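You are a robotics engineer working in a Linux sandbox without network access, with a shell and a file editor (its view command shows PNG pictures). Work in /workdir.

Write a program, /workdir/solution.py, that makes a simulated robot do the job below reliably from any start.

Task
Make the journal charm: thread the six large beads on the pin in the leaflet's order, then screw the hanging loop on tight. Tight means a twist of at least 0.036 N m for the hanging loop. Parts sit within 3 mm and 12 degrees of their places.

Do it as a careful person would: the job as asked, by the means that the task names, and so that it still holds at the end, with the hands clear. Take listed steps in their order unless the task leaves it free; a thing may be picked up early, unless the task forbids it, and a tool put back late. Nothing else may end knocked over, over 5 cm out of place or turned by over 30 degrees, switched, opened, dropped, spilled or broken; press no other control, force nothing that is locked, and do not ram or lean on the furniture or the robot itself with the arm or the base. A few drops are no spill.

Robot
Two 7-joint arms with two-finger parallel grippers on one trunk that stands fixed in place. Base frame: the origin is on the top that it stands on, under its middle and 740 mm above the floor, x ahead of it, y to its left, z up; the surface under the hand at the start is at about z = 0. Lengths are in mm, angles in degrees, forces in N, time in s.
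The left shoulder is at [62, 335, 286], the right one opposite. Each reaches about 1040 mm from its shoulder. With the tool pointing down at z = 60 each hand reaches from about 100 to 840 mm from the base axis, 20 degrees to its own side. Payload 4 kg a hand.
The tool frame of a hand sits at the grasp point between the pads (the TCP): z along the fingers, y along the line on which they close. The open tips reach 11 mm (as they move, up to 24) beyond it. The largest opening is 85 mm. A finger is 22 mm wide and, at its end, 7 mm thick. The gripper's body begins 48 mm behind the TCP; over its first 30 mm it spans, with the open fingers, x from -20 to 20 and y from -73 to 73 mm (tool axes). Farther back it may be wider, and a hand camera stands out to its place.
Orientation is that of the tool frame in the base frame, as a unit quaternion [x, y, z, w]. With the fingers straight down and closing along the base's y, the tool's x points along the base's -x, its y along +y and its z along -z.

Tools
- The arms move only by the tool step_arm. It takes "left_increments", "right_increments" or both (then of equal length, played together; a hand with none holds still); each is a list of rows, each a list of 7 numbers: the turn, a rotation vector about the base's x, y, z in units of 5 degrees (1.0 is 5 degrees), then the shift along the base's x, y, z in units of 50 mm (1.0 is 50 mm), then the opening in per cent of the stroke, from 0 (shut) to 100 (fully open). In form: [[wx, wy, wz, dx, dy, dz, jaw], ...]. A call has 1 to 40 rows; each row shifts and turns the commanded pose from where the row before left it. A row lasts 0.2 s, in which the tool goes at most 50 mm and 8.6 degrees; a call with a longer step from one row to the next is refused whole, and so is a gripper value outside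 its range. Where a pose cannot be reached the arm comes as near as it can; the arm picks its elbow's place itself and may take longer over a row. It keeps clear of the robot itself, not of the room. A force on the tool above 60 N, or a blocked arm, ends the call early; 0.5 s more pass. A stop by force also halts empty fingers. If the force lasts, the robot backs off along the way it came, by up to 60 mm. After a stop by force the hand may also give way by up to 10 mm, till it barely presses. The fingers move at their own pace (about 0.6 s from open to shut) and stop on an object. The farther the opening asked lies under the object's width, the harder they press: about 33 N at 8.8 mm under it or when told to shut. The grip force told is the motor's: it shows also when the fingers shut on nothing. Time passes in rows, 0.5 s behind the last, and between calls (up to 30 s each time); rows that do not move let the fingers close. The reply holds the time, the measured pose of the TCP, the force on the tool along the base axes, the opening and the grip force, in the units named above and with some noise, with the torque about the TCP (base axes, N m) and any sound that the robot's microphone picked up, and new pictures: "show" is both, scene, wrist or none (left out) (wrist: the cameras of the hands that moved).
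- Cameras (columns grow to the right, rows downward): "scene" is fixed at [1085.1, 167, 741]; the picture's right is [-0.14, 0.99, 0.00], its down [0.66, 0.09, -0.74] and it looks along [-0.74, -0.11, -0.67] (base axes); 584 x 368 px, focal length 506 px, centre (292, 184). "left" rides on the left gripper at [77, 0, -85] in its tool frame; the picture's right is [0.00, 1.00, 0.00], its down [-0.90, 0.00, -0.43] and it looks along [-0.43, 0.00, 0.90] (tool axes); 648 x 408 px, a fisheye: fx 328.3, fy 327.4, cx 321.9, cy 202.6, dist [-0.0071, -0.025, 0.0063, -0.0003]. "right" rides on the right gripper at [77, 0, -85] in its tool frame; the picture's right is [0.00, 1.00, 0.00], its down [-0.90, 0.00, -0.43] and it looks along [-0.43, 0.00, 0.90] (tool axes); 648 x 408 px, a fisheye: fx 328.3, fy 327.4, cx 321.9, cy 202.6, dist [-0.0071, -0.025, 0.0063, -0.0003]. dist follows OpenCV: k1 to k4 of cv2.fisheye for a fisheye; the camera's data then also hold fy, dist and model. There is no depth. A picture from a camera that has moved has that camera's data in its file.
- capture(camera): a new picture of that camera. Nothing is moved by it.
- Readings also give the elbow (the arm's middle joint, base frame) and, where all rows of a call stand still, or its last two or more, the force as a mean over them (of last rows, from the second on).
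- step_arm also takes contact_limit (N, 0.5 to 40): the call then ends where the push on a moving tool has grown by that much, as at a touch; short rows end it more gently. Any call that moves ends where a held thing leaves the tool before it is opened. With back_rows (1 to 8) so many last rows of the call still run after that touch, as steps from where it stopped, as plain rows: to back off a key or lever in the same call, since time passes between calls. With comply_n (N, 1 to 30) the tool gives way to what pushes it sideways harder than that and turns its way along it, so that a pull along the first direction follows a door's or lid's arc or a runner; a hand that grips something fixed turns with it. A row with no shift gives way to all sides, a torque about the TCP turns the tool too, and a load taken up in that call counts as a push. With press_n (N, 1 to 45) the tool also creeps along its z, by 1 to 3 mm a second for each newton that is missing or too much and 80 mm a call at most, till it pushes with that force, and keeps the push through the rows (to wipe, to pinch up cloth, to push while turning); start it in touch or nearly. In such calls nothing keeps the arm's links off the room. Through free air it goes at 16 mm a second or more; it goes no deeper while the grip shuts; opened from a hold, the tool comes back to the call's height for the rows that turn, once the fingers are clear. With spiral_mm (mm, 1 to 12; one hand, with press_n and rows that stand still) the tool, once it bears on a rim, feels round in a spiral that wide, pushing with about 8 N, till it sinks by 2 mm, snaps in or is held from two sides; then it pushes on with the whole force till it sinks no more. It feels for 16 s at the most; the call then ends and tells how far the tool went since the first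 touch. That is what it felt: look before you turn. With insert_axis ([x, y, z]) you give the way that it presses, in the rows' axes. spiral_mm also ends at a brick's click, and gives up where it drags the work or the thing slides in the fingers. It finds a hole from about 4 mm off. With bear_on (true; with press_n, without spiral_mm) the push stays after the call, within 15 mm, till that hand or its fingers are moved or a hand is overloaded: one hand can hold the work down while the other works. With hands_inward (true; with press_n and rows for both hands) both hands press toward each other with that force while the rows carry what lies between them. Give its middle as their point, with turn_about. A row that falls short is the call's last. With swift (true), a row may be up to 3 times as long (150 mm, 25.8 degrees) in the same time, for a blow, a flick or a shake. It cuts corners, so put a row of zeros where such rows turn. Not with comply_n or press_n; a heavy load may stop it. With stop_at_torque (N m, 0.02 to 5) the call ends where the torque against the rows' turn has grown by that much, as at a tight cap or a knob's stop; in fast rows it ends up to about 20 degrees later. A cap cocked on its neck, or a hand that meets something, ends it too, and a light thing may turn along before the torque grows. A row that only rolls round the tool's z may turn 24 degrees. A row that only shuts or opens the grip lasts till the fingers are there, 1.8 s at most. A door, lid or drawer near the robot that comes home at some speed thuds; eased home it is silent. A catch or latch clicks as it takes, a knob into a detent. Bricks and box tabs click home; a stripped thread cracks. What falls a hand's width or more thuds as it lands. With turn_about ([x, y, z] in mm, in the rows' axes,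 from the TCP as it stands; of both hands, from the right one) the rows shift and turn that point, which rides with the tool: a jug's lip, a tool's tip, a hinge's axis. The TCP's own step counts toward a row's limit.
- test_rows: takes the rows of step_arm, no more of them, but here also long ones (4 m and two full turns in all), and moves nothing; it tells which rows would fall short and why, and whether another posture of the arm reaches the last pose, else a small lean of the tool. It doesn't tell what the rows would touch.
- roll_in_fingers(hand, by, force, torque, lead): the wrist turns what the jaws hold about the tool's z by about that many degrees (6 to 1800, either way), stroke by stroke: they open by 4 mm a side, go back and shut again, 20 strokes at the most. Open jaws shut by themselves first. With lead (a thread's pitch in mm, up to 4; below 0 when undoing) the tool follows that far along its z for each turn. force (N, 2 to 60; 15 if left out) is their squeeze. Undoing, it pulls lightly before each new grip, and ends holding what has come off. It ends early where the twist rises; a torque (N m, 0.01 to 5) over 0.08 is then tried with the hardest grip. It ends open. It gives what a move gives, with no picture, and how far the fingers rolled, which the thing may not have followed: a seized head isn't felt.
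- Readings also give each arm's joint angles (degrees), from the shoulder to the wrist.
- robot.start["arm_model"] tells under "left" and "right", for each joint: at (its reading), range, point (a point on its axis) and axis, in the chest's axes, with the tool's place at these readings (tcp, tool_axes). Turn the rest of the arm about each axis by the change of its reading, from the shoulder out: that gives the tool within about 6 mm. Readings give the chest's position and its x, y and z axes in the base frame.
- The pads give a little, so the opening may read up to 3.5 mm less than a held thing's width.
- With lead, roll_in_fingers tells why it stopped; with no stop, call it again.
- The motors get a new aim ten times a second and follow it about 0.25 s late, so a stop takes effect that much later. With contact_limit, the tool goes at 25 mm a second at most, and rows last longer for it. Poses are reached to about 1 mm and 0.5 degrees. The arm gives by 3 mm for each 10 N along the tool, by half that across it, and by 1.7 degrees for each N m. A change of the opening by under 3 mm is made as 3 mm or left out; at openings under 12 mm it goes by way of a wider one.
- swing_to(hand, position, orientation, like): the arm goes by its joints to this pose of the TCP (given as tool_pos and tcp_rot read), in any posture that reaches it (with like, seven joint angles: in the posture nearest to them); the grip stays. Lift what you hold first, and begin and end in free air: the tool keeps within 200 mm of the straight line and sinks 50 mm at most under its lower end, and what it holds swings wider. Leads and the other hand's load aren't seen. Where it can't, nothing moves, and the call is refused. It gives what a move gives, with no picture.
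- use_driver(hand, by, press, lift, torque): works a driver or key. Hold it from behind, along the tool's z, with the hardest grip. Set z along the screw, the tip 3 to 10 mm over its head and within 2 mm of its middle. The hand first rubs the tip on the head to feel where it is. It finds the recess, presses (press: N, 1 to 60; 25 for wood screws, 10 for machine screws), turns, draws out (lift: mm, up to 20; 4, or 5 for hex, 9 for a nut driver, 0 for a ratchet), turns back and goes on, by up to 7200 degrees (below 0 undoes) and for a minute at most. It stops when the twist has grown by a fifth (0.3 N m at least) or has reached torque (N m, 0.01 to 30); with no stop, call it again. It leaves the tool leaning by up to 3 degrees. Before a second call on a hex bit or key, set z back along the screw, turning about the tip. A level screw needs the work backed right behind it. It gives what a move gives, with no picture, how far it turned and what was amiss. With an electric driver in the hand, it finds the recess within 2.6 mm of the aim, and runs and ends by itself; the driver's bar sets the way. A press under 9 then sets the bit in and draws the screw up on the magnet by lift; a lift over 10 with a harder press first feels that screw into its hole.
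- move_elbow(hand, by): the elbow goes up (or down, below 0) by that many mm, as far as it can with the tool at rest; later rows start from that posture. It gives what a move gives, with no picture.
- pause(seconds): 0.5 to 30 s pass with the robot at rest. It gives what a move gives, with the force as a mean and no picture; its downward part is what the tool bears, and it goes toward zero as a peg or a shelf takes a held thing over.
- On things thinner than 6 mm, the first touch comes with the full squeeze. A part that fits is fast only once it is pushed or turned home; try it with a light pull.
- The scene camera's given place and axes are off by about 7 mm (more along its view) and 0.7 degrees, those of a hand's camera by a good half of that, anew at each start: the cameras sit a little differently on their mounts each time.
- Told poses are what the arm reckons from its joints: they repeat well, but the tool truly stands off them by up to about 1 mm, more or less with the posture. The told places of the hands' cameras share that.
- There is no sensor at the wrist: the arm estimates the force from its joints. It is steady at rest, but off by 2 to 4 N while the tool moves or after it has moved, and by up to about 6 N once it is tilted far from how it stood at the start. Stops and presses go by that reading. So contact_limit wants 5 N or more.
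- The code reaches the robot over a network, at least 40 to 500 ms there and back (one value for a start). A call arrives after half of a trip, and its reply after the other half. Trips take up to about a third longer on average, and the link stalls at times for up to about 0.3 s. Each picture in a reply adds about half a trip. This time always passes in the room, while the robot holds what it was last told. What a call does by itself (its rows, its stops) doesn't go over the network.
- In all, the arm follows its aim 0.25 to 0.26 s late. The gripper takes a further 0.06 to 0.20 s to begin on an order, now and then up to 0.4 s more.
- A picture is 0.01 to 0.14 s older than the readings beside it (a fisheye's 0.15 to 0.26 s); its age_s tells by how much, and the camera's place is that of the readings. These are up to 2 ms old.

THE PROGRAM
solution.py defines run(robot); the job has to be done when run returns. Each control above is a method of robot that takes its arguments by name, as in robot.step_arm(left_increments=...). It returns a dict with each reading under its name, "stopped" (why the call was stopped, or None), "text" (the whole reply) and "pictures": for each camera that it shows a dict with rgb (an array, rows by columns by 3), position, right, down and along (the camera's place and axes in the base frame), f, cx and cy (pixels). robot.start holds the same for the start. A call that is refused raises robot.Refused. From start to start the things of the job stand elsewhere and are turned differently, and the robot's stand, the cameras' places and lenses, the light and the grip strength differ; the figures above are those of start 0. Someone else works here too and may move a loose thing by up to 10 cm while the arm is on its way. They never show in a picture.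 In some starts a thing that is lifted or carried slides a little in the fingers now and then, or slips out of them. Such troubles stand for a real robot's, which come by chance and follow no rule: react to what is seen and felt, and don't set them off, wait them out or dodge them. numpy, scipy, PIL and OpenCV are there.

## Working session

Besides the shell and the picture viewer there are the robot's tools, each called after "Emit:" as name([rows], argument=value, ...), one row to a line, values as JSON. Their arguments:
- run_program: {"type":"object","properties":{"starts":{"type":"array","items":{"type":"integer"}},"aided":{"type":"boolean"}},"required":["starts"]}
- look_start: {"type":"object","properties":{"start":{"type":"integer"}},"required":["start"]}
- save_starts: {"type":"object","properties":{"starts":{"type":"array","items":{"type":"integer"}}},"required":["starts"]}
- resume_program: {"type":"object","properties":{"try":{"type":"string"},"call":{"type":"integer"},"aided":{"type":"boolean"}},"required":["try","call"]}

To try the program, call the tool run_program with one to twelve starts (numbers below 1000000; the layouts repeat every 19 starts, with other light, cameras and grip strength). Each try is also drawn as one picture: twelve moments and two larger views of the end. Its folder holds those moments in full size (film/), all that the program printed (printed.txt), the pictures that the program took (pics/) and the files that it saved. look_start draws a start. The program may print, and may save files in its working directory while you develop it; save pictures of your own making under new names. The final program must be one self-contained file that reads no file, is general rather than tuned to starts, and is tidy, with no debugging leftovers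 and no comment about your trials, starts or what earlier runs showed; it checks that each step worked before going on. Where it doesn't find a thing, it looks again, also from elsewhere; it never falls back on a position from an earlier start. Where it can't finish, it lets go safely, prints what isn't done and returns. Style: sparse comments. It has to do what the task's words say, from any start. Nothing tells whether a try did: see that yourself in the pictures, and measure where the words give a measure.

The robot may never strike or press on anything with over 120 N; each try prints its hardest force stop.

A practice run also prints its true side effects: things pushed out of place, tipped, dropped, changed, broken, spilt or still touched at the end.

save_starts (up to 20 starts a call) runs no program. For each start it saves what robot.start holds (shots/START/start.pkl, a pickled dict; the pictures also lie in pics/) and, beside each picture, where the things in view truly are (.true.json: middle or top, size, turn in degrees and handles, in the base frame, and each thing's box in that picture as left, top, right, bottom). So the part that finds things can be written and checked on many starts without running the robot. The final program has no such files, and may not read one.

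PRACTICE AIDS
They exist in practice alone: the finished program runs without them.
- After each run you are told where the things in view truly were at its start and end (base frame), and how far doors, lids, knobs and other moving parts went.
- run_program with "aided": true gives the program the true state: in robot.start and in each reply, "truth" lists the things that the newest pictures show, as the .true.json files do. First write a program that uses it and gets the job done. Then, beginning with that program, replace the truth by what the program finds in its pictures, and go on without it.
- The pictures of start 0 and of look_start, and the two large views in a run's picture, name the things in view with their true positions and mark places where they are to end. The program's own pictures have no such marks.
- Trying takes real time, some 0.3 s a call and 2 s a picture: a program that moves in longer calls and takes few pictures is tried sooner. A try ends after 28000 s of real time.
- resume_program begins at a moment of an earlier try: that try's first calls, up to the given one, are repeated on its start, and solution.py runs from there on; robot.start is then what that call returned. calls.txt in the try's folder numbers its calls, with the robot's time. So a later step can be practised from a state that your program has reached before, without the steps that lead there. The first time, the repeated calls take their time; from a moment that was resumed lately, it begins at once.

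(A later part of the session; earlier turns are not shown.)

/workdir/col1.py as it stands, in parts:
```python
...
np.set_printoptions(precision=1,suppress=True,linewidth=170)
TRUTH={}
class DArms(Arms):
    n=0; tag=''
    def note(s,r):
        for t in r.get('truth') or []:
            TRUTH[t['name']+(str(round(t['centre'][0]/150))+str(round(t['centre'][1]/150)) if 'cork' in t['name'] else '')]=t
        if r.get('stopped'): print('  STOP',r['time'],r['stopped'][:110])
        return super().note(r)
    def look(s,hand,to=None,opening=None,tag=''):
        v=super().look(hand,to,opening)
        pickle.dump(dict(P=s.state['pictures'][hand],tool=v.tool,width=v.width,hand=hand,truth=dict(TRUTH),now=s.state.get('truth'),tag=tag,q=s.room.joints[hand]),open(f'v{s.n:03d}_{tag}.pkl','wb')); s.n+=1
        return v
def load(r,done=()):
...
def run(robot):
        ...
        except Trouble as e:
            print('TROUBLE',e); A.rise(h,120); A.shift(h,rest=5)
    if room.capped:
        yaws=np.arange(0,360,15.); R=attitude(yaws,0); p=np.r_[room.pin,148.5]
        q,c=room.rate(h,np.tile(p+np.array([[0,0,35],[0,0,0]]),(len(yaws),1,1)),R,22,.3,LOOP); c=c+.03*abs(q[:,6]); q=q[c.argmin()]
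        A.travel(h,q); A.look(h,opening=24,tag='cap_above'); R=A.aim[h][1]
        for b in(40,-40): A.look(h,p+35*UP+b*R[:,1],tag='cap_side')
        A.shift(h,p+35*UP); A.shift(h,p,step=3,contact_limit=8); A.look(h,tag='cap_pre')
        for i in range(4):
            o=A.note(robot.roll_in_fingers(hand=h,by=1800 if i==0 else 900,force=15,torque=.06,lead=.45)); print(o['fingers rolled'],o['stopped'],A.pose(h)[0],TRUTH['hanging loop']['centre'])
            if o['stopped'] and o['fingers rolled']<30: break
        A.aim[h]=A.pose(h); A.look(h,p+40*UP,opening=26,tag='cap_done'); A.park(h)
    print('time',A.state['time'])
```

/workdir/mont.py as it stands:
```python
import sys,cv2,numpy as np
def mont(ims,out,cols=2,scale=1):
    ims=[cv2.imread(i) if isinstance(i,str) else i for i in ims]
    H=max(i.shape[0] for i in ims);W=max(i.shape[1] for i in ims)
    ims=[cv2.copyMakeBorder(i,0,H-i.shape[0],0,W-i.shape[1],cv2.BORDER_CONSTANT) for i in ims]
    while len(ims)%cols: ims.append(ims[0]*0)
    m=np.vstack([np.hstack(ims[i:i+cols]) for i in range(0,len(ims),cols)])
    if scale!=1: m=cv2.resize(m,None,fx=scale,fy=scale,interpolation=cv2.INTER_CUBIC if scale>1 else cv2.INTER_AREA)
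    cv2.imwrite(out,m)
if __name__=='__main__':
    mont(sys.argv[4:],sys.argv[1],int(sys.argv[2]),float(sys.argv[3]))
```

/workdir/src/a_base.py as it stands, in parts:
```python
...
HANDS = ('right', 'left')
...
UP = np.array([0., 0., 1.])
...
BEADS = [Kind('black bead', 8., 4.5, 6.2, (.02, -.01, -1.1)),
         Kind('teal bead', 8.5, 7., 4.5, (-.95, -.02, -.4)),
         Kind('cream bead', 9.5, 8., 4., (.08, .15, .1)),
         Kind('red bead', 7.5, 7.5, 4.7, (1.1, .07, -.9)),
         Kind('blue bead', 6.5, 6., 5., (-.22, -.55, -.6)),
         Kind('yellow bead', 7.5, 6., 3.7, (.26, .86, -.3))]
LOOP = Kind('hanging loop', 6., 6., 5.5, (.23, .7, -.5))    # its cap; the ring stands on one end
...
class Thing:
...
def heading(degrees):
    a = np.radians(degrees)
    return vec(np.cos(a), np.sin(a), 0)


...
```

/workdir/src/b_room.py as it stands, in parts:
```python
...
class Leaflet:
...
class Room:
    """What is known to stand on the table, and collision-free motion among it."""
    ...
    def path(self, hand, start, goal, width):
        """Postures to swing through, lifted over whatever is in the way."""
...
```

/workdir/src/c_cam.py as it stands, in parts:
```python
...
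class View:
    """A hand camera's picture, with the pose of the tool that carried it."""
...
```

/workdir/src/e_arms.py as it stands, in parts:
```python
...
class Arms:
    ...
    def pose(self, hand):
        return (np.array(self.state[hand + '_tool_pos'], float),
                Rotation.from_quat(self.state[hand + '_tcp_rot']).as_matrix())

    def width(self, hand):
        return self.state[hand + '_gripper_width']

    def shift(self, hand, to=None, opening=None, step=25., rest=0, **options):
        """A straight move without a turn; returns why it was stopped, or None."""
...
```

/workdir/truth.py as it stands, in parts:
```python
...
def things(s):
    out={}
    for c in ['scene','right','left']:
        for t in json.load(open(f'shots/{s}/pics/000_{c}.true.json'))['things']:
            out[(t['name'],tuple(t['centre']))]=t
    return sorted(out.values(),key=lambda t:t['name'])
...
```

```bash
cd /workdir && python - <<'E'
import pickle,glob
for run,key in(('011_start9','black'),('011_start5','cream'),('010_start0','teal')):
    for f in sorted(glob.glob(f'runs/{run}/v*{key}*.pkl'))[:10]:
        d=pickle.load(open(f,'rb')); t=d['truth'][f'large {key} bead']; print(f,d['tool'],d['width'],t['centre'],t['yaw'],t['tilt'],any(x['name']==t['name'] for x in d['now']))
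E
tail -22 runs/011_start8/calls.txt | cut -c1-150; du -sh runs; df -h . | tail -1
```

```text
runs/011_start9/v007_black_wide.pkl [535.9 -61.4 143.6] 30.4 [524.0, -41.0, 5.0] -48.0 0 True
runs/011_start9/v008_black_hover.pkl [524.  -40.8  70.6] 30.4 [472.0, -50.0, 5.0] -48.0 0 True
runs/011_start9/v009_black_side.pkl [557.4 -84.9  70.1] 30.4 [472.0, -50.0, 5.0] -48.0 0 True
runs/011_start9/v010_black_pre.pkl [523.7 -40.6  25.8] 30.4 [472.0, -50.0, 5.0] -48.0 0 True
runs/011_start9/v011_black_grip.pkl [523.7 -40.6  25.7] 10.4 [472.0, -50.0, 5.0] -48.0 0 True
runs/011_start9/v012_black_above.pkl [499.9  45.4 172.3] 10.4 [472.0, -50.0, 5.0] -48.0 0 True
runs/011_start9/v013_black_pin.pkl [527.8  73.2 172. ] 10.4 [472.0, -50.0, 5.0] -48.0 0 True
runs/011_start9/v014_black_pin.pkl [471.1  17.2 172.2] 10.4 [472.0, -50.0, 5.0] -48.0 0 True
runs/011_start9/v015_black_near.pkl [499.5  44.9 154. ] 10.4 [472.0, -50.0, 5.0] -48.0 0 True
runs/011_start9/v016_black_done.pkl [499.3  45.9 172.3] 23.6 [472.0, -50.0, 5.0] -48.0 0 True
runs/011_start5/v027_cream_wide.pkl [ 321.5 -200.5  146.5] 33.3 [305.0, -217.0, 8.0] 65.0 0 True
runs/011_start5/v028_cream_hover.pkl [ 304.7 -216.8   69.9] 33.3 [305.0, -217.0, 8.0] 65.0 0 True
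runs/011_start5/v029_cream_side.pkl [ 344.4 -177.8   70.1] 33.3 [305.0, -217.0, 8.0] 65.0 0 True
runs/011_start5/v030_cream_pre.pkl [ 305.1 -217.2   25.5] 33.3 [299.0, -306.0, 8.0] 68.0 0 True
runs/011_start5/v031_cream_grip.pkl [ 305.1 -217.3   25.5] 13.9 [299.0, -306.0, 8.0] 68.0 0 True
runs/011_start5/v032_cream_above.pkl [204.9  99.4 172.3] 13.9 [299.0, -306.0, 8.0] 68.0 0 True
runs/011_start5/v033_cream_pin.pkl [170.4 119.8 172. ] 13.9 [299.0, -306.0, 8.0] 68.0 0 True
runs/011_start5/v034_cream_pin.pkl [239.7  80.2 172.2] 13.9 [299.0, -306.0, 8.0] 68.0 0 True
runs/011_start5/v035_cream_near.pkl [204.8 100.4 153.9] 13.9 [299.0, -306.0, 8.0] 68.0 0 True
runs/011_start5/v036_cream_done.pkl [205.   99.9 172.1] 27.1 [299.0, -306.0, 8.0] 68.0 0 True
runs/010_start0/v017_teal_wide.pkl [592.9 271.3 145.9] 30.8 [593.0, 248.0, 7.0] -166.0 0 True
runs/010_start0/v018_teal_hover.pkl [592.9 248.2  70.4] 30.8 [593.0, 248.0, 7.0] -166.0 0 True
runs/010_start0/v019_teal_side.pkl [592.9 302.7  70.6] 30.8 [593.0, 248.0, 7.0] -166.0 0 True
runs/010_start0/v020_teal_pre.pkl [593.2 248.   25.5] 30.8 [593.0, 248.0, 7.0] -166.0 0 True
runs/010_start0/v021_teal_grip.pkl [592.9 248.5  25.3] 16.7 [593.0, 249.0, 7.0] -166.0 1 True
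runs/010_start0/v022_teal_above.pkl [500.2  45.9 172.5] 16.3 [500.0, 46.0, 155.0] 164.0 12 True
runs/010_start0/v023_teal_pin.pkl [465.7  65.5 172.6] 16.3 [466.0, 66.0, 155.0] 164.0 12 True
runs/010_start0/v024_teal_pin.pkl [534.8  25.8 172. ] 16.3 [535.0, 26.0, 154.0] 164.0 12 True
runs/010_start0/v025_teal_near.pkl [500.   45.5 154.7] 16.3 [500.0, 46.0, 137.0] 164.0 12 True
runs/010_start0/v026_teal_done.pkl [500.9  46.3 172.7] 25.3 [500.0, 45.0, 57.0] -156.0 0 True
176 375.3 s step_arm
177 376.7 s step_arm
178 378.3 s step_arm
179 382.5 s swing_to
180 383.8 s step_arm
181 386.6 s swing_to
182 389.4 s swing_to
183 390.6 s step_arm
184 393.3 s swing_to
185 402.8 s swing_to
186 404.1 s step_arm
187 405.9 s step_arm
188 407.3 s step_arm
189 408.5 s step_arm
190 410.2 s step_arm
191 411.4 s step_arm
192 413.0 s step_arm
193 414.2 s step_arm
194 415.8 s step_arm
195 417.4 s swing_to
196 421.2 s swing_to
197 423.4 s step_arm
1.2G	runs
/dev/vda        252G  2.6G   79G   4% /
```

```bash
cd /workdir && python - <<'E'
s=open('col1.py').read()
s=s.replace("TRUTH={}\n","TRUTH={}\nLOG=open('log.txt','w')\nimport builtins\ndef print(*a): builtins.print(*a,file=LOG,flush=True)\n")
s=s.replace("print('  STOP',r['time'],r['stopped'][:110])","print('  STOP',r['time'],r['stopped'][:160])")
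a=s.index("        for i in range(4):"); b=s.index("        A.aim[h]=A.pose(h); A.look(h,p+40")
s=s[:a]+'''        tot=0
        for i in range(9):
            o=A.note(robot.roll_in_fingers(hand=h,by=450,force=15,torque=.06,lead=.45)); tot+=o['fingers rolled']; print(o['fingers rolled'],o['stopped'],A.pose(h)[0],A.state[h+'_force'],A.width(h),TRUTH['hanging loop']['centre'],TRUTH['hanging loop']['yaw'])
            if o['stopped'] and o['fingers rolled']<30: break
            A.aim[h]=A.pose(h); A.opening[h]=A.width(h); A.shift(h,p-min(3,tot/800)*UP)
'''+s[b:]
open('col1.py','w').write(s)
E
cat src/a_base.py src/b_room.py src/c_cam.py src/e_arms.py col1.py > solution.py; python -c "import solution"; rm -f log.txt
```

```text
(no output)
```

Emit:
run_program(starts=[10,11,12,13,14,15,16,17,18], aided=true)

```text
start 10: the program ran to its end; ended at 652 s after 257 calls; force stops 0; side effects: none; picture: runs/012_start10/film.png
truly, at the start (base frame, mm): large black bead middle [472.0, 137.0, 5.0], turned -47.0 degrees; large teal bead middle [517.0, 153.0, 13.0], turned 33.0 degrees; large cream bead middle [566.0, 29.0, 8.0], turned -50.0 degrees; large red bead middle [559.0, -14.0, 8.0], turned -27.0 degrees; large blue bead middle [523.0, -119.0, 6.0], turned -169.0 degrees; large yellow bead middle [362.0, -75.0, 6.0], turned -171.0 degrees; hanging loop middle [709.0, -97.0, 6.0], turned -142.0 degrees; leaflet middle [468.0, -297.0, 133.0], turned 177.0 degrees; small red bead middle [559.0, 193.0, 11.0], turned 177.0 degrees; charm pin middle [500.0, 45.0, 67.0], turned 180.0 degrees; cork coaster middle [597.0, 160.0, 3.0], turned 177.0 degrees; small teal bead middle [370.0, 20.0, 11.0], turned -180.0 degrees; cork coaster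 middle [335.0, 45.0, 3.0], turned -180.0 degrees
truly, at the end (base frame, mm): large black bead middle [500.0, 45.0, 46.0], turned -41.0 degrees; large teal bead middle [500.0, 45.0, 57.0], turned 12.0 degrees; large cream bead middle [500.0, 45.0, 72.0], turned -64.0 degrees; large red bead middle [500.0, 45.0, 88.0], turned -28.0 degrees; large blue bead middle [500.0, 45.0, 101.0], turned -153.0 degrees; large yellow bead middle [500.0, 45.0, 113.0], turned -154.0 degrees; hanging loop middle [500.0, 45.0, 130.0], turned 23.0 degrees

start 11: the program ran to its end; ended at 641 s after 226 calls; force stops 0; side effects: none; picture: runs/012_start11/film.png
truly, at the start (base frame, mm): large black bead middle [330.0, -94.0, 5.0], turned 92.0 degrees; large teal bead middle [276.0, 83.0, 13.0], turned 42.0 degrees; large cream bead middle [241.0, 49.0, 14.0], turned -159.0 degrees; large red bead middle [463.0, -15.0, 8.0], turned 83.0 degrees; large blue bead middle [569.0, 163.0, 6.0], turned 39.0 degrees; large yellow bead middle [522.0, -133.0, 6.0], turned -11.0 degrees; hanging loop middle [784.0, 85.0, 6.0], turned -146.0 degrees; leaflet middle [544.0, -313.0, 133.0], turned 172.0 degrees; charm pin middle [500.0, 45.0, 67.0], turned 180.0 degrees; small teal bead middle [322.0, 28.0, 11.0], turned 166.0 degrees; cork coaster middle [294.0, 60.0, 3.0], turned 166.0 degrees; cork coaster middle [665.0, 45.0, 3.0], turned 180.0 degrees
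truly, at the end (base frame, mm): large black bead middle [500.0, 45.0, 46.0], turned 114.0 degrees; large teal bead middle [500.0, 45.0, 57.0], turned 27.0 degrees; large cream bead middle [500.0, 45.0, 72.0], turned 168.0 degrees; large red bead middle [500.0, 45.0, 88.0], turned 98.0 degrees; large blue bead middle [500.0, 45.0, 101.0], turned 24.0 degrees; large yellow bead middle [500.0, 45.0, 113.0], turned 6.0 degrees; hanging loop middle [500.0, 45.0, 130.0], turned -87.0 degrees

start 12: the program ran to its end; ended at 379 s after 196 calls; force stops 0; side effects: charm loop is still touched; picture: runs/012_start12/film.png
truly, at the start (base frame, mm): large black bead middle [122.0, 80.0, 5.0], turned -81.0 degrees; large teal bead middle [373.0, -24.0, 7.0], turned -95.0 degrees; large cream bead middle [273.0, -137.0, 8.0], turned -167.0 degrees; large red bead middle [286.0, 155.0, 8.0], turned 61.0 degrees; large blue bead middle [135.0, 188.0, 6.0], turned 167.0 degrees; large yellow bead middle [125.0, 124.0, 6.0], turned 21.0 degrees; hanging loop middle [407.0, 278.0, 6.0], turned -22.0 degrees; leaflet middle [515.0, 22.0, 133.0], turned -95.0 degrees; thread spool middle [600.0, 680.0, 22.0], turned -90.0 degrees; small teal bead middle [230.0, 20.0, 11.0], turned -90.0 degrees; charm pin middle [205.0, 150.0, 67.0], turned -90.0 degrees; cork coaster middle [205.0, -15.0, 3.0], turned -90.0 degrees; small red bead middle [175.0, 275.0, 11.0], turned -90.0 degrees; cork coaster middle [205.0, 315.0, 3.0], turned -90.0 degrees
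truly, at the end (base frame, mm): large black bead middle [205.0, 150.0, 46.0], turned -85.0 degrees; large teal bead middle [205.0, 150.0, 57.0], turned -70.0 degrees; large cream bead middle [205.0, 150.0, 72.0], turned -146.0 degrees; large red bead middle [205.0, 150.0, 87.0], turned 60.0 degrees; large blue bead middle [205.0, 150.0, 101.0], turned 157.0 degrees; large yellow bead middle [205.0, 150.0, 113.0], turned 6.0 degrees; hanging loop middle [406.0, 278.0, 100.0], turned -22.0 degrees; cork coaster middle [205.0, 315.0, 3.0], turned -90.0 degrees; charm pin middle [205.0, 150.0, 67.0], turned -90.0 degrees; leaflet middle [515.0, 22.0, 133.0], turned -95.0 degrees; small teal bead middle [230.0, 20.0, 11.0], turned -90.0 degrees; cork coaster middle [205.0, -15.0, 3.0], turned -90.0 degrees; thread spool middle [600.0, 680.0, 22.0], turned -90.0 degrees

start 13: the program ran to its end; ended at 620 s after 231 calls; force stops 0; side effects: none; picture: runs/012_start13/film.png
truly, at the start (base frame, mm): large black bead middle [367.0, -46.0, 5.0], turned -129.0 degrees; large teal bead middle [542.0, -125.0, 7.0], turned 168.0 degrees; large cream bead middle [492.0, -86.0, 8.0], turned -147.0 degrees; large red bead middle [576.0, 226.0, 14.0], turned -116.0 degrees; large blue bead middle [461.0, -2.0, 6.0], turned -84.0 degrees; large yellow bead middle [437.0, -72.0, 6.0], turned 113.0 degrees; hanging loop middle [546.0, 10.0, 6.0], turned -113.0 degrees; leaflet middle [565.0, -268.0, 133.0], turned -179.0 degrees; charm pin middle [450.0, 95.0, 67.0], turned 180.0 degrees; small red bead middle [559.0, 191.0, 11.0], turned 175.0 degrees; small teal bead middle [320.0, 70.0, 11.0], turned -180.0 degrees; cork coaster middle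 [285.0, 95.0, 3.0], turned -180.0 degrees; cork coaster middle [597.0, 158.0, 3.0], turned 175.0 degrees
truly, at the end (base frame, mm): large black bead middle [450.0, 95.0, 46.0], turned -117.0 degrees; large teal bead middle [450.0, 95.0, 57.0], turned -160.0 degrees; large cream bead middle [450.0, 95.0, 72.0], turned -130.0 degrees; large red bead middle [450.0, 95.0, 88.0], turned -132.0 degrees; large blue bead middle [450.0, 95.0, 101.0], turned -68.0 degrees; large yellow bead middle [450.0, 95.0, 113.0], turned 127.0 degrees; hanging loop middle [450.0, 95.0, 130.0], turned 28.0 degrees

start 14: the program ran to its end; ended at 631 s after 229 calls; force stops 0; side effects: none; picture: runs/012_start14/film.png
truly, at the start (base frame, mm): large black bead middle [363.0, -98.0, 5.0], turned -91.0 degrees; large teal bead middle [109.0, 176.0, 7.0], turned 110.0 degrees; large cream bead middle [365.0, -21.0, 8.0], turned -35.0 degrees; large red bead middle [251.0, 262.0, 14.0], turned 135.0 degrees; large blue bead middle [206.0, 92.0, 6.0], turned -155.0 degrees; large yellow bead middle [154.0, 320.0, 6.0], turned -17.0 degrees; hanging loop middle [252.0, 112.0, 12.0], turned -20.0 degrees; leaflet middle [532.0, 145.0, 133.0], turned -86.0 degrees; small teal bead middle [280.0, -80.0, 11.0], turned -90.0 degrees; cork coaster middle [255.0, -115.0, 3.0], turned -90.0 degrees; charm pin middle [255.0, 50.0, 67.0], turned -90.0 degrees; cork coaster middle [260.0, 193.0, 3.0], turned -95.0 degrees; small red bead middle [227.0, 156.0, 11.0], turned -95.0 degrees
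truly, at the end (base frame, mm): large black bead middle [255.0, 50.0, 46.0], turned -96.0 degrees; large teal bead middle [255.0, 50.0, 57.0], turned 86.0 degrees; large cream bead middle [255.0, 50.0, 72.0], turned -35.0 degrees; large red bead middle [255.0, 50.0, 88.0], turned 128.0 degrees; large blue bead middle [255.0, 50.0, 101.0], turned -172.0 degrees; large yellow bead middle [255.0, 50.0, 113.0], turned 49.0 degrees; hanging loop middle [255.0, 50.0, 130.0], turned 174.0 degrees

start 15: the program ran to its end; ended at 636 s after 235 calls; force stops 0; side effects: none; picture: runs/012_start15/film.png
truly, at the start (base frame, mm): large black bead middle [281.0, 97.0, 11.0], turned 101.0 degrees; large teal bead middle [635.0, 49.0, 13.0], turned 22.0 degrees; large cream bead middle [560.0, -30.0, 8.0], turned 14.0 degrees; large red bead middle [368.0, -67.0, 8.0], turned -145.0 degrees; large blue bead middle [608.0, -49.0, 6.0], turned 131.0 degrees; large yellow bead middle [776.0, 89.0, 6.0], turned -75.0 degrees; hanging loop middle [676.0, 185.0, 12.0], turned 172.0 degrees; charm pin middle [500.0, 45.0, 67.0], turned 180.0 degrees; cork coaster middle [345.0, 98.0, 3.0], turned 163.0 degrees; leaflet middle [626.0, -245.0, 133.0], turned -167.0 degrees; small red bead middle [606.0, 143.0, 11.0], turned 171.0 degrees
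truly, at the end (base frame, mm): large black bead middle [500.0, 45.0, 46.0], turned 78.0 degrees; large teal bead middle [500.0, 45.0, 57.0], turned 25.0 degrees; large cream bead middle [500.0, 45.0, 72.0], turned 26.0 degrees; large red bead middle [500.0, 45.0, 88.0], turned -128.0 degrees; large blue bead middle [500.0, 45.0, 101.0], turned 141.0 degrees; large yellow bead middle [500.0, 45.0, 113.0], turned 141.0 degrees; hanging loop middle [500.0, 45.0, 130.0], turned -49.0 degrees

start 16: the program ran to its end; ended at 582 s after 208 calls; force stops 0; side effects: none; picture: runs/012_start16/film.png
truly, at the start (base frame, mm): large black bead middle [95.0, -147.0, 5.0], turned -137.0 degrees; large teal bead middle [201.0, 2.0, 8.0], turned -14.0 degrees; large cream bead middle [160.0, 16.0, 8.0], turned 159.0 degrees; large red bead middle [350.0, -12.0, 8.0], turned 61.0 degrees; large blue bead middle [290.0, -51.0, 6.0], turned -19.0 degrees; large yellow bead middle [180.0, -35.0, 6.0], turned 134.0 degrees; hanging loop middle [445.0, 44.0, 6.0], turned -61.0 degrees; leaflet middle [635.0, 27.0, 133.0], turned -87.0 degrees; cork coaster middle [255.0, 165.0, 3.0], turned -90.0 degrees; charm pin middle [255.0, 0.0, 67.0], turned -90.0 degrees; small red bead middle [225.0, 125.0, 11.0], turned -90.0 degrees; small teal bead middle [280.0, -130.0, 11.0], turned -90.0 degrees; cork coaster middle [255.0, -165.0, 3.0], turned -90.0 degrees
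truly, at the end (base frame, mm): large black bead middle [255.0, 0.0, 46.0], turned -111.0 degrees; large teal bead middle [201.0, 2.0, 8.0], turned -14.0 degrees; large cream bead middle [255.0, 0.0, 58.0], turned 152.0 degrees; large red bead middle [255.0, 0.0, 73.0], turned 47.0 degrees; large blue bead middle [255.0, 0.0, 87.0], turned -19.0 degrees; large yellow bead middle [255.0, 0.0, 99.0], turned 151.0 degrees; hanging loop middle [255.0, 0.0, 130.0], turned -13.0 degrees

start 17: the program ran to its end; ended at 613 s after 230 calls; force stops 0; side effects: none; picture: runs/012_start17/film.png
truly, at the start (base frame, mm): large black bead middle [222.0, 181.0, 5.0], turned 95.0 degrees; large teal bead middle [469.0, -92.0, 7.0], turned 123.0 degrees; large cream bead middle [349.0, -92.0, 14.0], turned -177.0 degrees; large red bead middle [485.0, -24.0, 8.0], turned 56.0 degrees; large blue bead middle [361.0, 213.0, 6.0], turned 129.0 degrees; large yellow bead middle [493.0, 140.0, 6.0], turned -93.0 degrees; hanging loop middle [569.0, -122.0, 6.0], turned 15.0 degrees; leaflet middle [536.0, -311.0, 133.0], turned -173.0 degrees; small teal bead middle [346.0, -35.0, 11.0], turned -165.0 degrees; charm pin middle [500.0, 45.0, 67.0], turned 180.0 degrees; cork coaster middle [305.0, -20.0, 3.0], turned -165.0 degrees; small red bead middle [625.0, 75.0, 11.0], turned 180.0 degrees; cork coaster middle [665.0, 45.0, 3.0], turned 180.0 degrees
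truly, at the end (base frame, mm): large black bead middle [500.0, 45.0, 46.0], turned 63.0 degrees; large teal bead middle [500.0, 45.0, 57.0], turned 149.0 degrees; large cream bead middle [500.0, 45.0, 72.0], turned -152.0 degrees; large red bead middle [500.0, 45.0, 88.0], turned 56.0 degrees; large blue bead middle [500.0, 44.0, 101.0], turned 116.0 degrees; large yellow bead middle [500.0, 44.0, 113.0], turned -110.0 degrees; hanging loop middle [500.0, 45.0, 130.0], turned -25.0 degrees

start 18: the program ran to its end; ended at 657 s after 233 calls; force stops 0; side effects: none; picture: runs/012_start18/film.png
truly, at the start (base frame, mm): large black bead middle [262.0, -51.0, 5.0], turned 14.0 degrees; large teal bead middle [300.0, 171.0, 13.0], turned 161.0 degrees; large cream bead middle [387.0, 168.0, 8.0], turned 144.0 degrees; large red bead middle [690.0, 181.0, 8.0], turned 67.0 degrees; large blue bead middle [230.0, 166.0, 12.0], turned -155.0 degrees; large yellow bead middle [377.0, -70.0, 6.0], turned 13.0 degrees; hanging loop middle [289.0, -9.0, 6.0], turned 79.0 degrees; leaflet middle [509.0, -206.0, 133.0], turned -179.0 degrees; charm pin middle [400.0, 45.0, 67.0], turned 180.0 degrees; small red bead middle [525.0, 75.0, 11.0], turned 180.0 degrees; cork coaster middle [565.0, 45.0, 3.0], turned -180.0 degrees; small teal bead middle [269.0, 135.0, 11.0], turned -165.0 degrees
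truly, at the end (base frame, mm): large black bead middle [400.0, 45.0, 46.0], turned 12.0 degrees; large teal bead middle [400.0, 45.0, 57.0], turned 146.0 degrees; large cream bead middle [400.0, 45.0, 72.0], turned 130.0 degrees; large red bead middle [400.0, 45.0, 88.0], turned 33.0 degrees; large blue bead middle [400.0, 45.0, 101.0], turned 166.0 degrees; large yellow bead middle [400.0, 45.0, 113.0], turned 27.0 degrees; hanging loop middle [400.0, 45.0, 130.0], turned -38.0 degrees
```

```bash
cd /workdir; for s in 10 11 12 13 14 15 16 17 18; do echo "== $s"; grep -n -E "STOP|MOVED|TROUBLE|flip|no grip" runs/012_start$s/log.txt | grep -v twist | cut -c1-200; grep "near" runs/012_start$s/log.txt | awk '{printf "%s ", $NF}'; echo; grep -A3 "^hanging" runs/012_start$s/log.txt | cut -c1-150; done; tail -12 runs/012_start17/log.txt; tail -11 runs/012_start10/log.txt;  grep -n -B1 -A8 "width.* 0\.[0-9]$" runs/012_start10/log.txt
```

```text
== 10
1 1 2 0 0 0 0 0 
hanging [ 712.4 -101.3    6. ] [-0.6  0.8  0. ] cost 12.6 right [-6.   0.  19.5] 90.0 373.9
  at [-0.2 -0.2  0. ]
  width 12.0 19.6
  above [-0.4 -0.1  0.1] [ 75.1  65.7   0.   97.2 -90.1 -90.   17.2] [ 75.5  65.7   0.7  97.2 -90.4 -89.6  17.1] 12.0
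== 11
0 0 3 0 0 0 0 
hanging [787.1  80.4   6. ] [-0.6  0.8  0. ] cost 20.1 left [ 7.5  0.  20.8] 60.00000000000001 360.8
  at [-0.1  0.3  0.2]
  width 12.0 17.9
  above [-0.1 -0.3 -0.3] [  3.3  56.2   0.   75.1 -50.8  87.8 137.8] [  1.2  56.3  -3.9  75.2 -48.3  85.9 136.4] 12.0
== 12
52:TROUBLE no free way for the left arm
53:hanging no grip
0 1 1 0 0 0 
hanging [409.1 283.1   6. ] [-0.4 -0.9  0. ] cost 24.3 left [ 6.   0.  19.5] 90.0 363.2
  at [-0.2  0.1  0.3]
  width 11.5 27.3
TROUBLE no free way for the left arm
hanging no grip
time 378.7
== 13
0 1 1 0 0 0 0 
hanging [551.1   7.9   6. ] [-0.9  0.4  0. ] cost 6.9 right [-6.   0.  19.5] 90.0 341.5
  at [-0.1 -0.2  0.2]
  width 12.2 15.3
  above [ 0.2  0.1 -0.1] [ 82.   67.5   0.   88.8 -96.4 -92.8  23.6] [ 82.3  67.6   0.8  88.6 -96.7 -92.4  23.8] 12.2
== 14
0 0 1 0 180 0 0 
hanging [253.9 117.2  12. ] [-0.3 -0.9  0. ] cost 32.7 right [ 6.   0.  19.5] -90.0 355.1
  at [0.1 0.1 0.2]
  width 12.2 20.1
  above [-0.1  0.2  0.1] [ 14.8  63.6   0.  117.3 -74.8  89.8   0.9] [ 14.2  63.5  -0.6 117.5 -74.6  89.2   0.9] 12.2
== 15
0 0 0 0 0 1 0 
hanging [675.2 179.6  12. ] [0.1 1.  0. ] cost 6.7 left [-6.   0.  19.5] 90.0 356.0
  at [0.1 0.1 0.2]
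  width 11.9 19.6
  above [-0.   0.5  0.4] [ -5.3  63.6   0.  120.1  80.3 -90.6   3.7] [ -7.2  63.5  -2.1 119.9  81.3 -88.6   3.7] 11.6
== 16
9:teal no grip
0 0 0 0 0 0 
hanging [449.8  46.7   6. ] [-0.9 -0.5  0. ] cost 2.7 left [ 0.   0.  19.5] 90.0 314.4
  at [ 0.1 -0.3 -0.2]
  width 12.0 21.0
  above [-0.1  0.1  0.3] [  2.5  67.3   0.  132.8 101.7 -85.8  19.6] [ -0.5  67.5  -3.4 132.8 102.2 -82.3  18.9] 12.0
== 17
0 1 3 0 0 0 0 
hanging [ 567.6 -116.7    6. ] [ 0.3 -1.   0. ] cost 7.8 left [-6.   0.  19.5] 90.0 342.7
  at [-0.   0.2 -0.4]
  width 12.0 20.4
  above [0.1 0.2 0.2] [ -5.2  63.7   0.  120.1  80.2 -90.6   3.7] [ -7.   63.6  -2.2 119.9  81.1 -88.4   3.7] 12.0
== 18
0 0 1 0 0 0 0 
hanging [283.6  -8.    6. ] [ 1.  -0.2  0. ] cost 7.2 left [-6.   0.  19.5] 90.0 371.8
  at [-0.1 -0.1  0.4]
  width 12.0 18.7
  above [ 0.2  0.3 -0.3] [ -7.4  63.8   0.  122.5  97.4 -89.2   6.3] [ -9.4  64.   -2.3 122.4  98.1 -87.1   6.2] 12.0
  near [-0.  -0.1 -0.3] [501.0, 45.0, 141.0] 0
  in 0 0 4.14494897427835 [-1.0, -1.9, -0.6]
  done [500.0, 45.0, 133.0] 0
450.0 None [500.1  45.2 147.2] [0.4, 0.7, 0.8] 18.8 [500.0, 45.0, 132.0] -71.0
450.0 None [499.9  44.3 147.1] [0.9, -0.2, 1.3] 18.8 [500.0, 45.0, 132.0] -160.0
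450.0 None [499.5  44.9 147.1] [0.4, -0.5, 0.0] 18.8 [500.0, 45.0, 131.0] 111.0
450.0 None [500.1  44.1 146.3] [0.4, 0.0, 0.2] 18.8 [500.0, 45.0, 131.0] 23.0
  STOP 596.4 the twist at the wrist rose to the torque asked for
391.0 the twist at the wrist rose to the torque asked for [499.4  44.8 145.4] [1.7, -1.4, 0.8] 18.8 [500.0, 45.0, 130.0] -20.0
  STOP 608.4 the twist at the wrist rose to the torque asked for
2.0 the twist at the wrist rose to the torque asked for [499.4  44.8 145.3] [1.5, -1.3, 0.2] 18.8 [500.0, 45.0, 130.0] -25.0
time 613.4
  in 0 0 3.1654328883840606 [-0.8, -1.3, 6.0]
  done [500.0, 45.0, 133.0] 0
450.0 None [500.1  44.8 148.7] [-1.2, -0.6, 0.8] 18.9 [500.0, 45.0, 132.0] -14.0
450.0 None [501.   44.1 147.8] [-0.5, -0.2, 0.8] 18.9 [500.0, 45.0, 132.0] -104.0
450.0 None [500.4  43.9 147.2] [-0.7, -0.3, 0.1] 18.9 [500.0, 45.0, 131.0] 165.0
450.0 None [500.8  45.1 147.2] [-0.7, -1.5, 0.8] 18.9 [500.0, 45.0, 131.0] 75.0
  STOP 630.1 the twist at the wrist rose to the torque asked for
378.0 the twist at the wrist rose to the torque asked for [500.4  44.4 145.9] [0.4, -1.7, 1.3] 18.9 [500.0, 45.0, 130.0] 29.0
  STOP 642.1 the twist at the wrist rose to the torque asked for
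2.0 the twist at the wrist rose to the torque asked for [499.5  44.6 145.9] [-0.4, 0.0, 0.5] 18.9 [500.0, 45.0, 130.0] 23.0
time 651.9
26-  at [0.3 0.1 0. ]
27:  width 10.5 0.0
28-  above [0.1 0.1 0.1] [40.4 42.7  0.  68.6 -0.  68.8 64.6] [39.2 42.7 -2.2 68.4  1.7 68.9 63.3] 10.5
29-  near [ 0.1 -0.4 -0.1] [474.0, -38.0, 8.0] 0
30-  in 0 0 18.799999999999955 [-0.9, -0.6, 1.7]
31-  lowered 43.0 [-1.4, -0.7, 1.8]
32-  done [474.0, -38.0, 8.0] 0
33-red [474. -38.   8.] [0. 0. 1.] cost 0.4 right [ 0.   0.  17.5] 0.0 255.2
34-  at [-0.1 -0.3  0.2]
35-  width 14.4 17.2
```

```bash
cd /workdir && cat > data.py <<'E'
import pickle,glob,os,time,sys
def load_src(parts='a_base b_room c_cam d_see'.split(),g=None):
    src=''.join(open(f'/workdir/src/{p}.py').read() for p in parts if os.path.exists(f'/workdir/src/{p}.py'))
    exec(compile(src,'SRC','exec'),g); open('/tmp/SRC.py','w').write(src)
load_src(g=globals())
from mont import mont
np.set_printoptions(precision=2,suppress=True,linewidth=190)
RUNS=['runs/010_start0']+[f'runs/011_start{s}' for s in range(1,10)]+[f'runs/012_start{s}' for s in range(10,19)]
def shifts(run):
    f=run+'/shift.pk'
    return pickle.load(open(f,'rb')) if os.path.exists(f) else {h:np.zeros(3) for h in HANDS}
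def getview(f):
    d=pickle.load(open(f,'rb')); v=View(d['P'],d['tool'],d['width'],shifts(os.path.dirname(f))[d['hand']]); v.hand=d['hand']; v.truth=d['truth']; v.tag=d['tag']; v.f=f; v.now=d['now']; v.q=d['q']; return v
def views(run,pat=''): return [getview(f) for f in sorted(glob.glob(f'{run}/v*{pat}*.pkl'))]
def bgr(v): return np.ascontiguousarray(v.rgb[:,:,::-1]).astype(np.uint8)
def tthing(v,k):
    t=v.truth.get(('large ' if k is not LOOP else '')+k.name); return t
def troom(T):
    r=Room(); r.joints={h:np.array([0,-20,0,80,0,110,90.]) for h in HANDS}
    for t in T.values():
        c=np.array(t['centre']); n=t['name']
        if n=='leaflet':
            f=t['yaw']-90; r.leaflet=Leaflet(np.r_[c[:2],0]+96.5*heading(f),f)
        elif n=='charm pin': r.pin=c[:2]
        elif 'cork' in n: r.coasters.append(c[:2])
        elif 'small' in n: r.clutter.append(c)
        else:
            for k in BEADS+[LOOP]:
                if k.name in n and c[2]<30:
                    tl=np.radians(t['tilt']); ax=np.cos(tl)*UP+np.sin(tl)*heading(t['yaw']-90); r.things[k]=Thing(k,c-5.5*ax*(k is LOOP),ax,6. if t['foot_top_z'][0]>3 else 0.)
    return r
E
python - <<'E'
from data import *
mont([bgr(v) for r in(RUNS[3],RUNS[14]) for v in views(r,'survey')+views(r,'leaflet')+views(r,'black_hover')],'pics/m.png',4,.72)
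E
```

```text
(no output)
```

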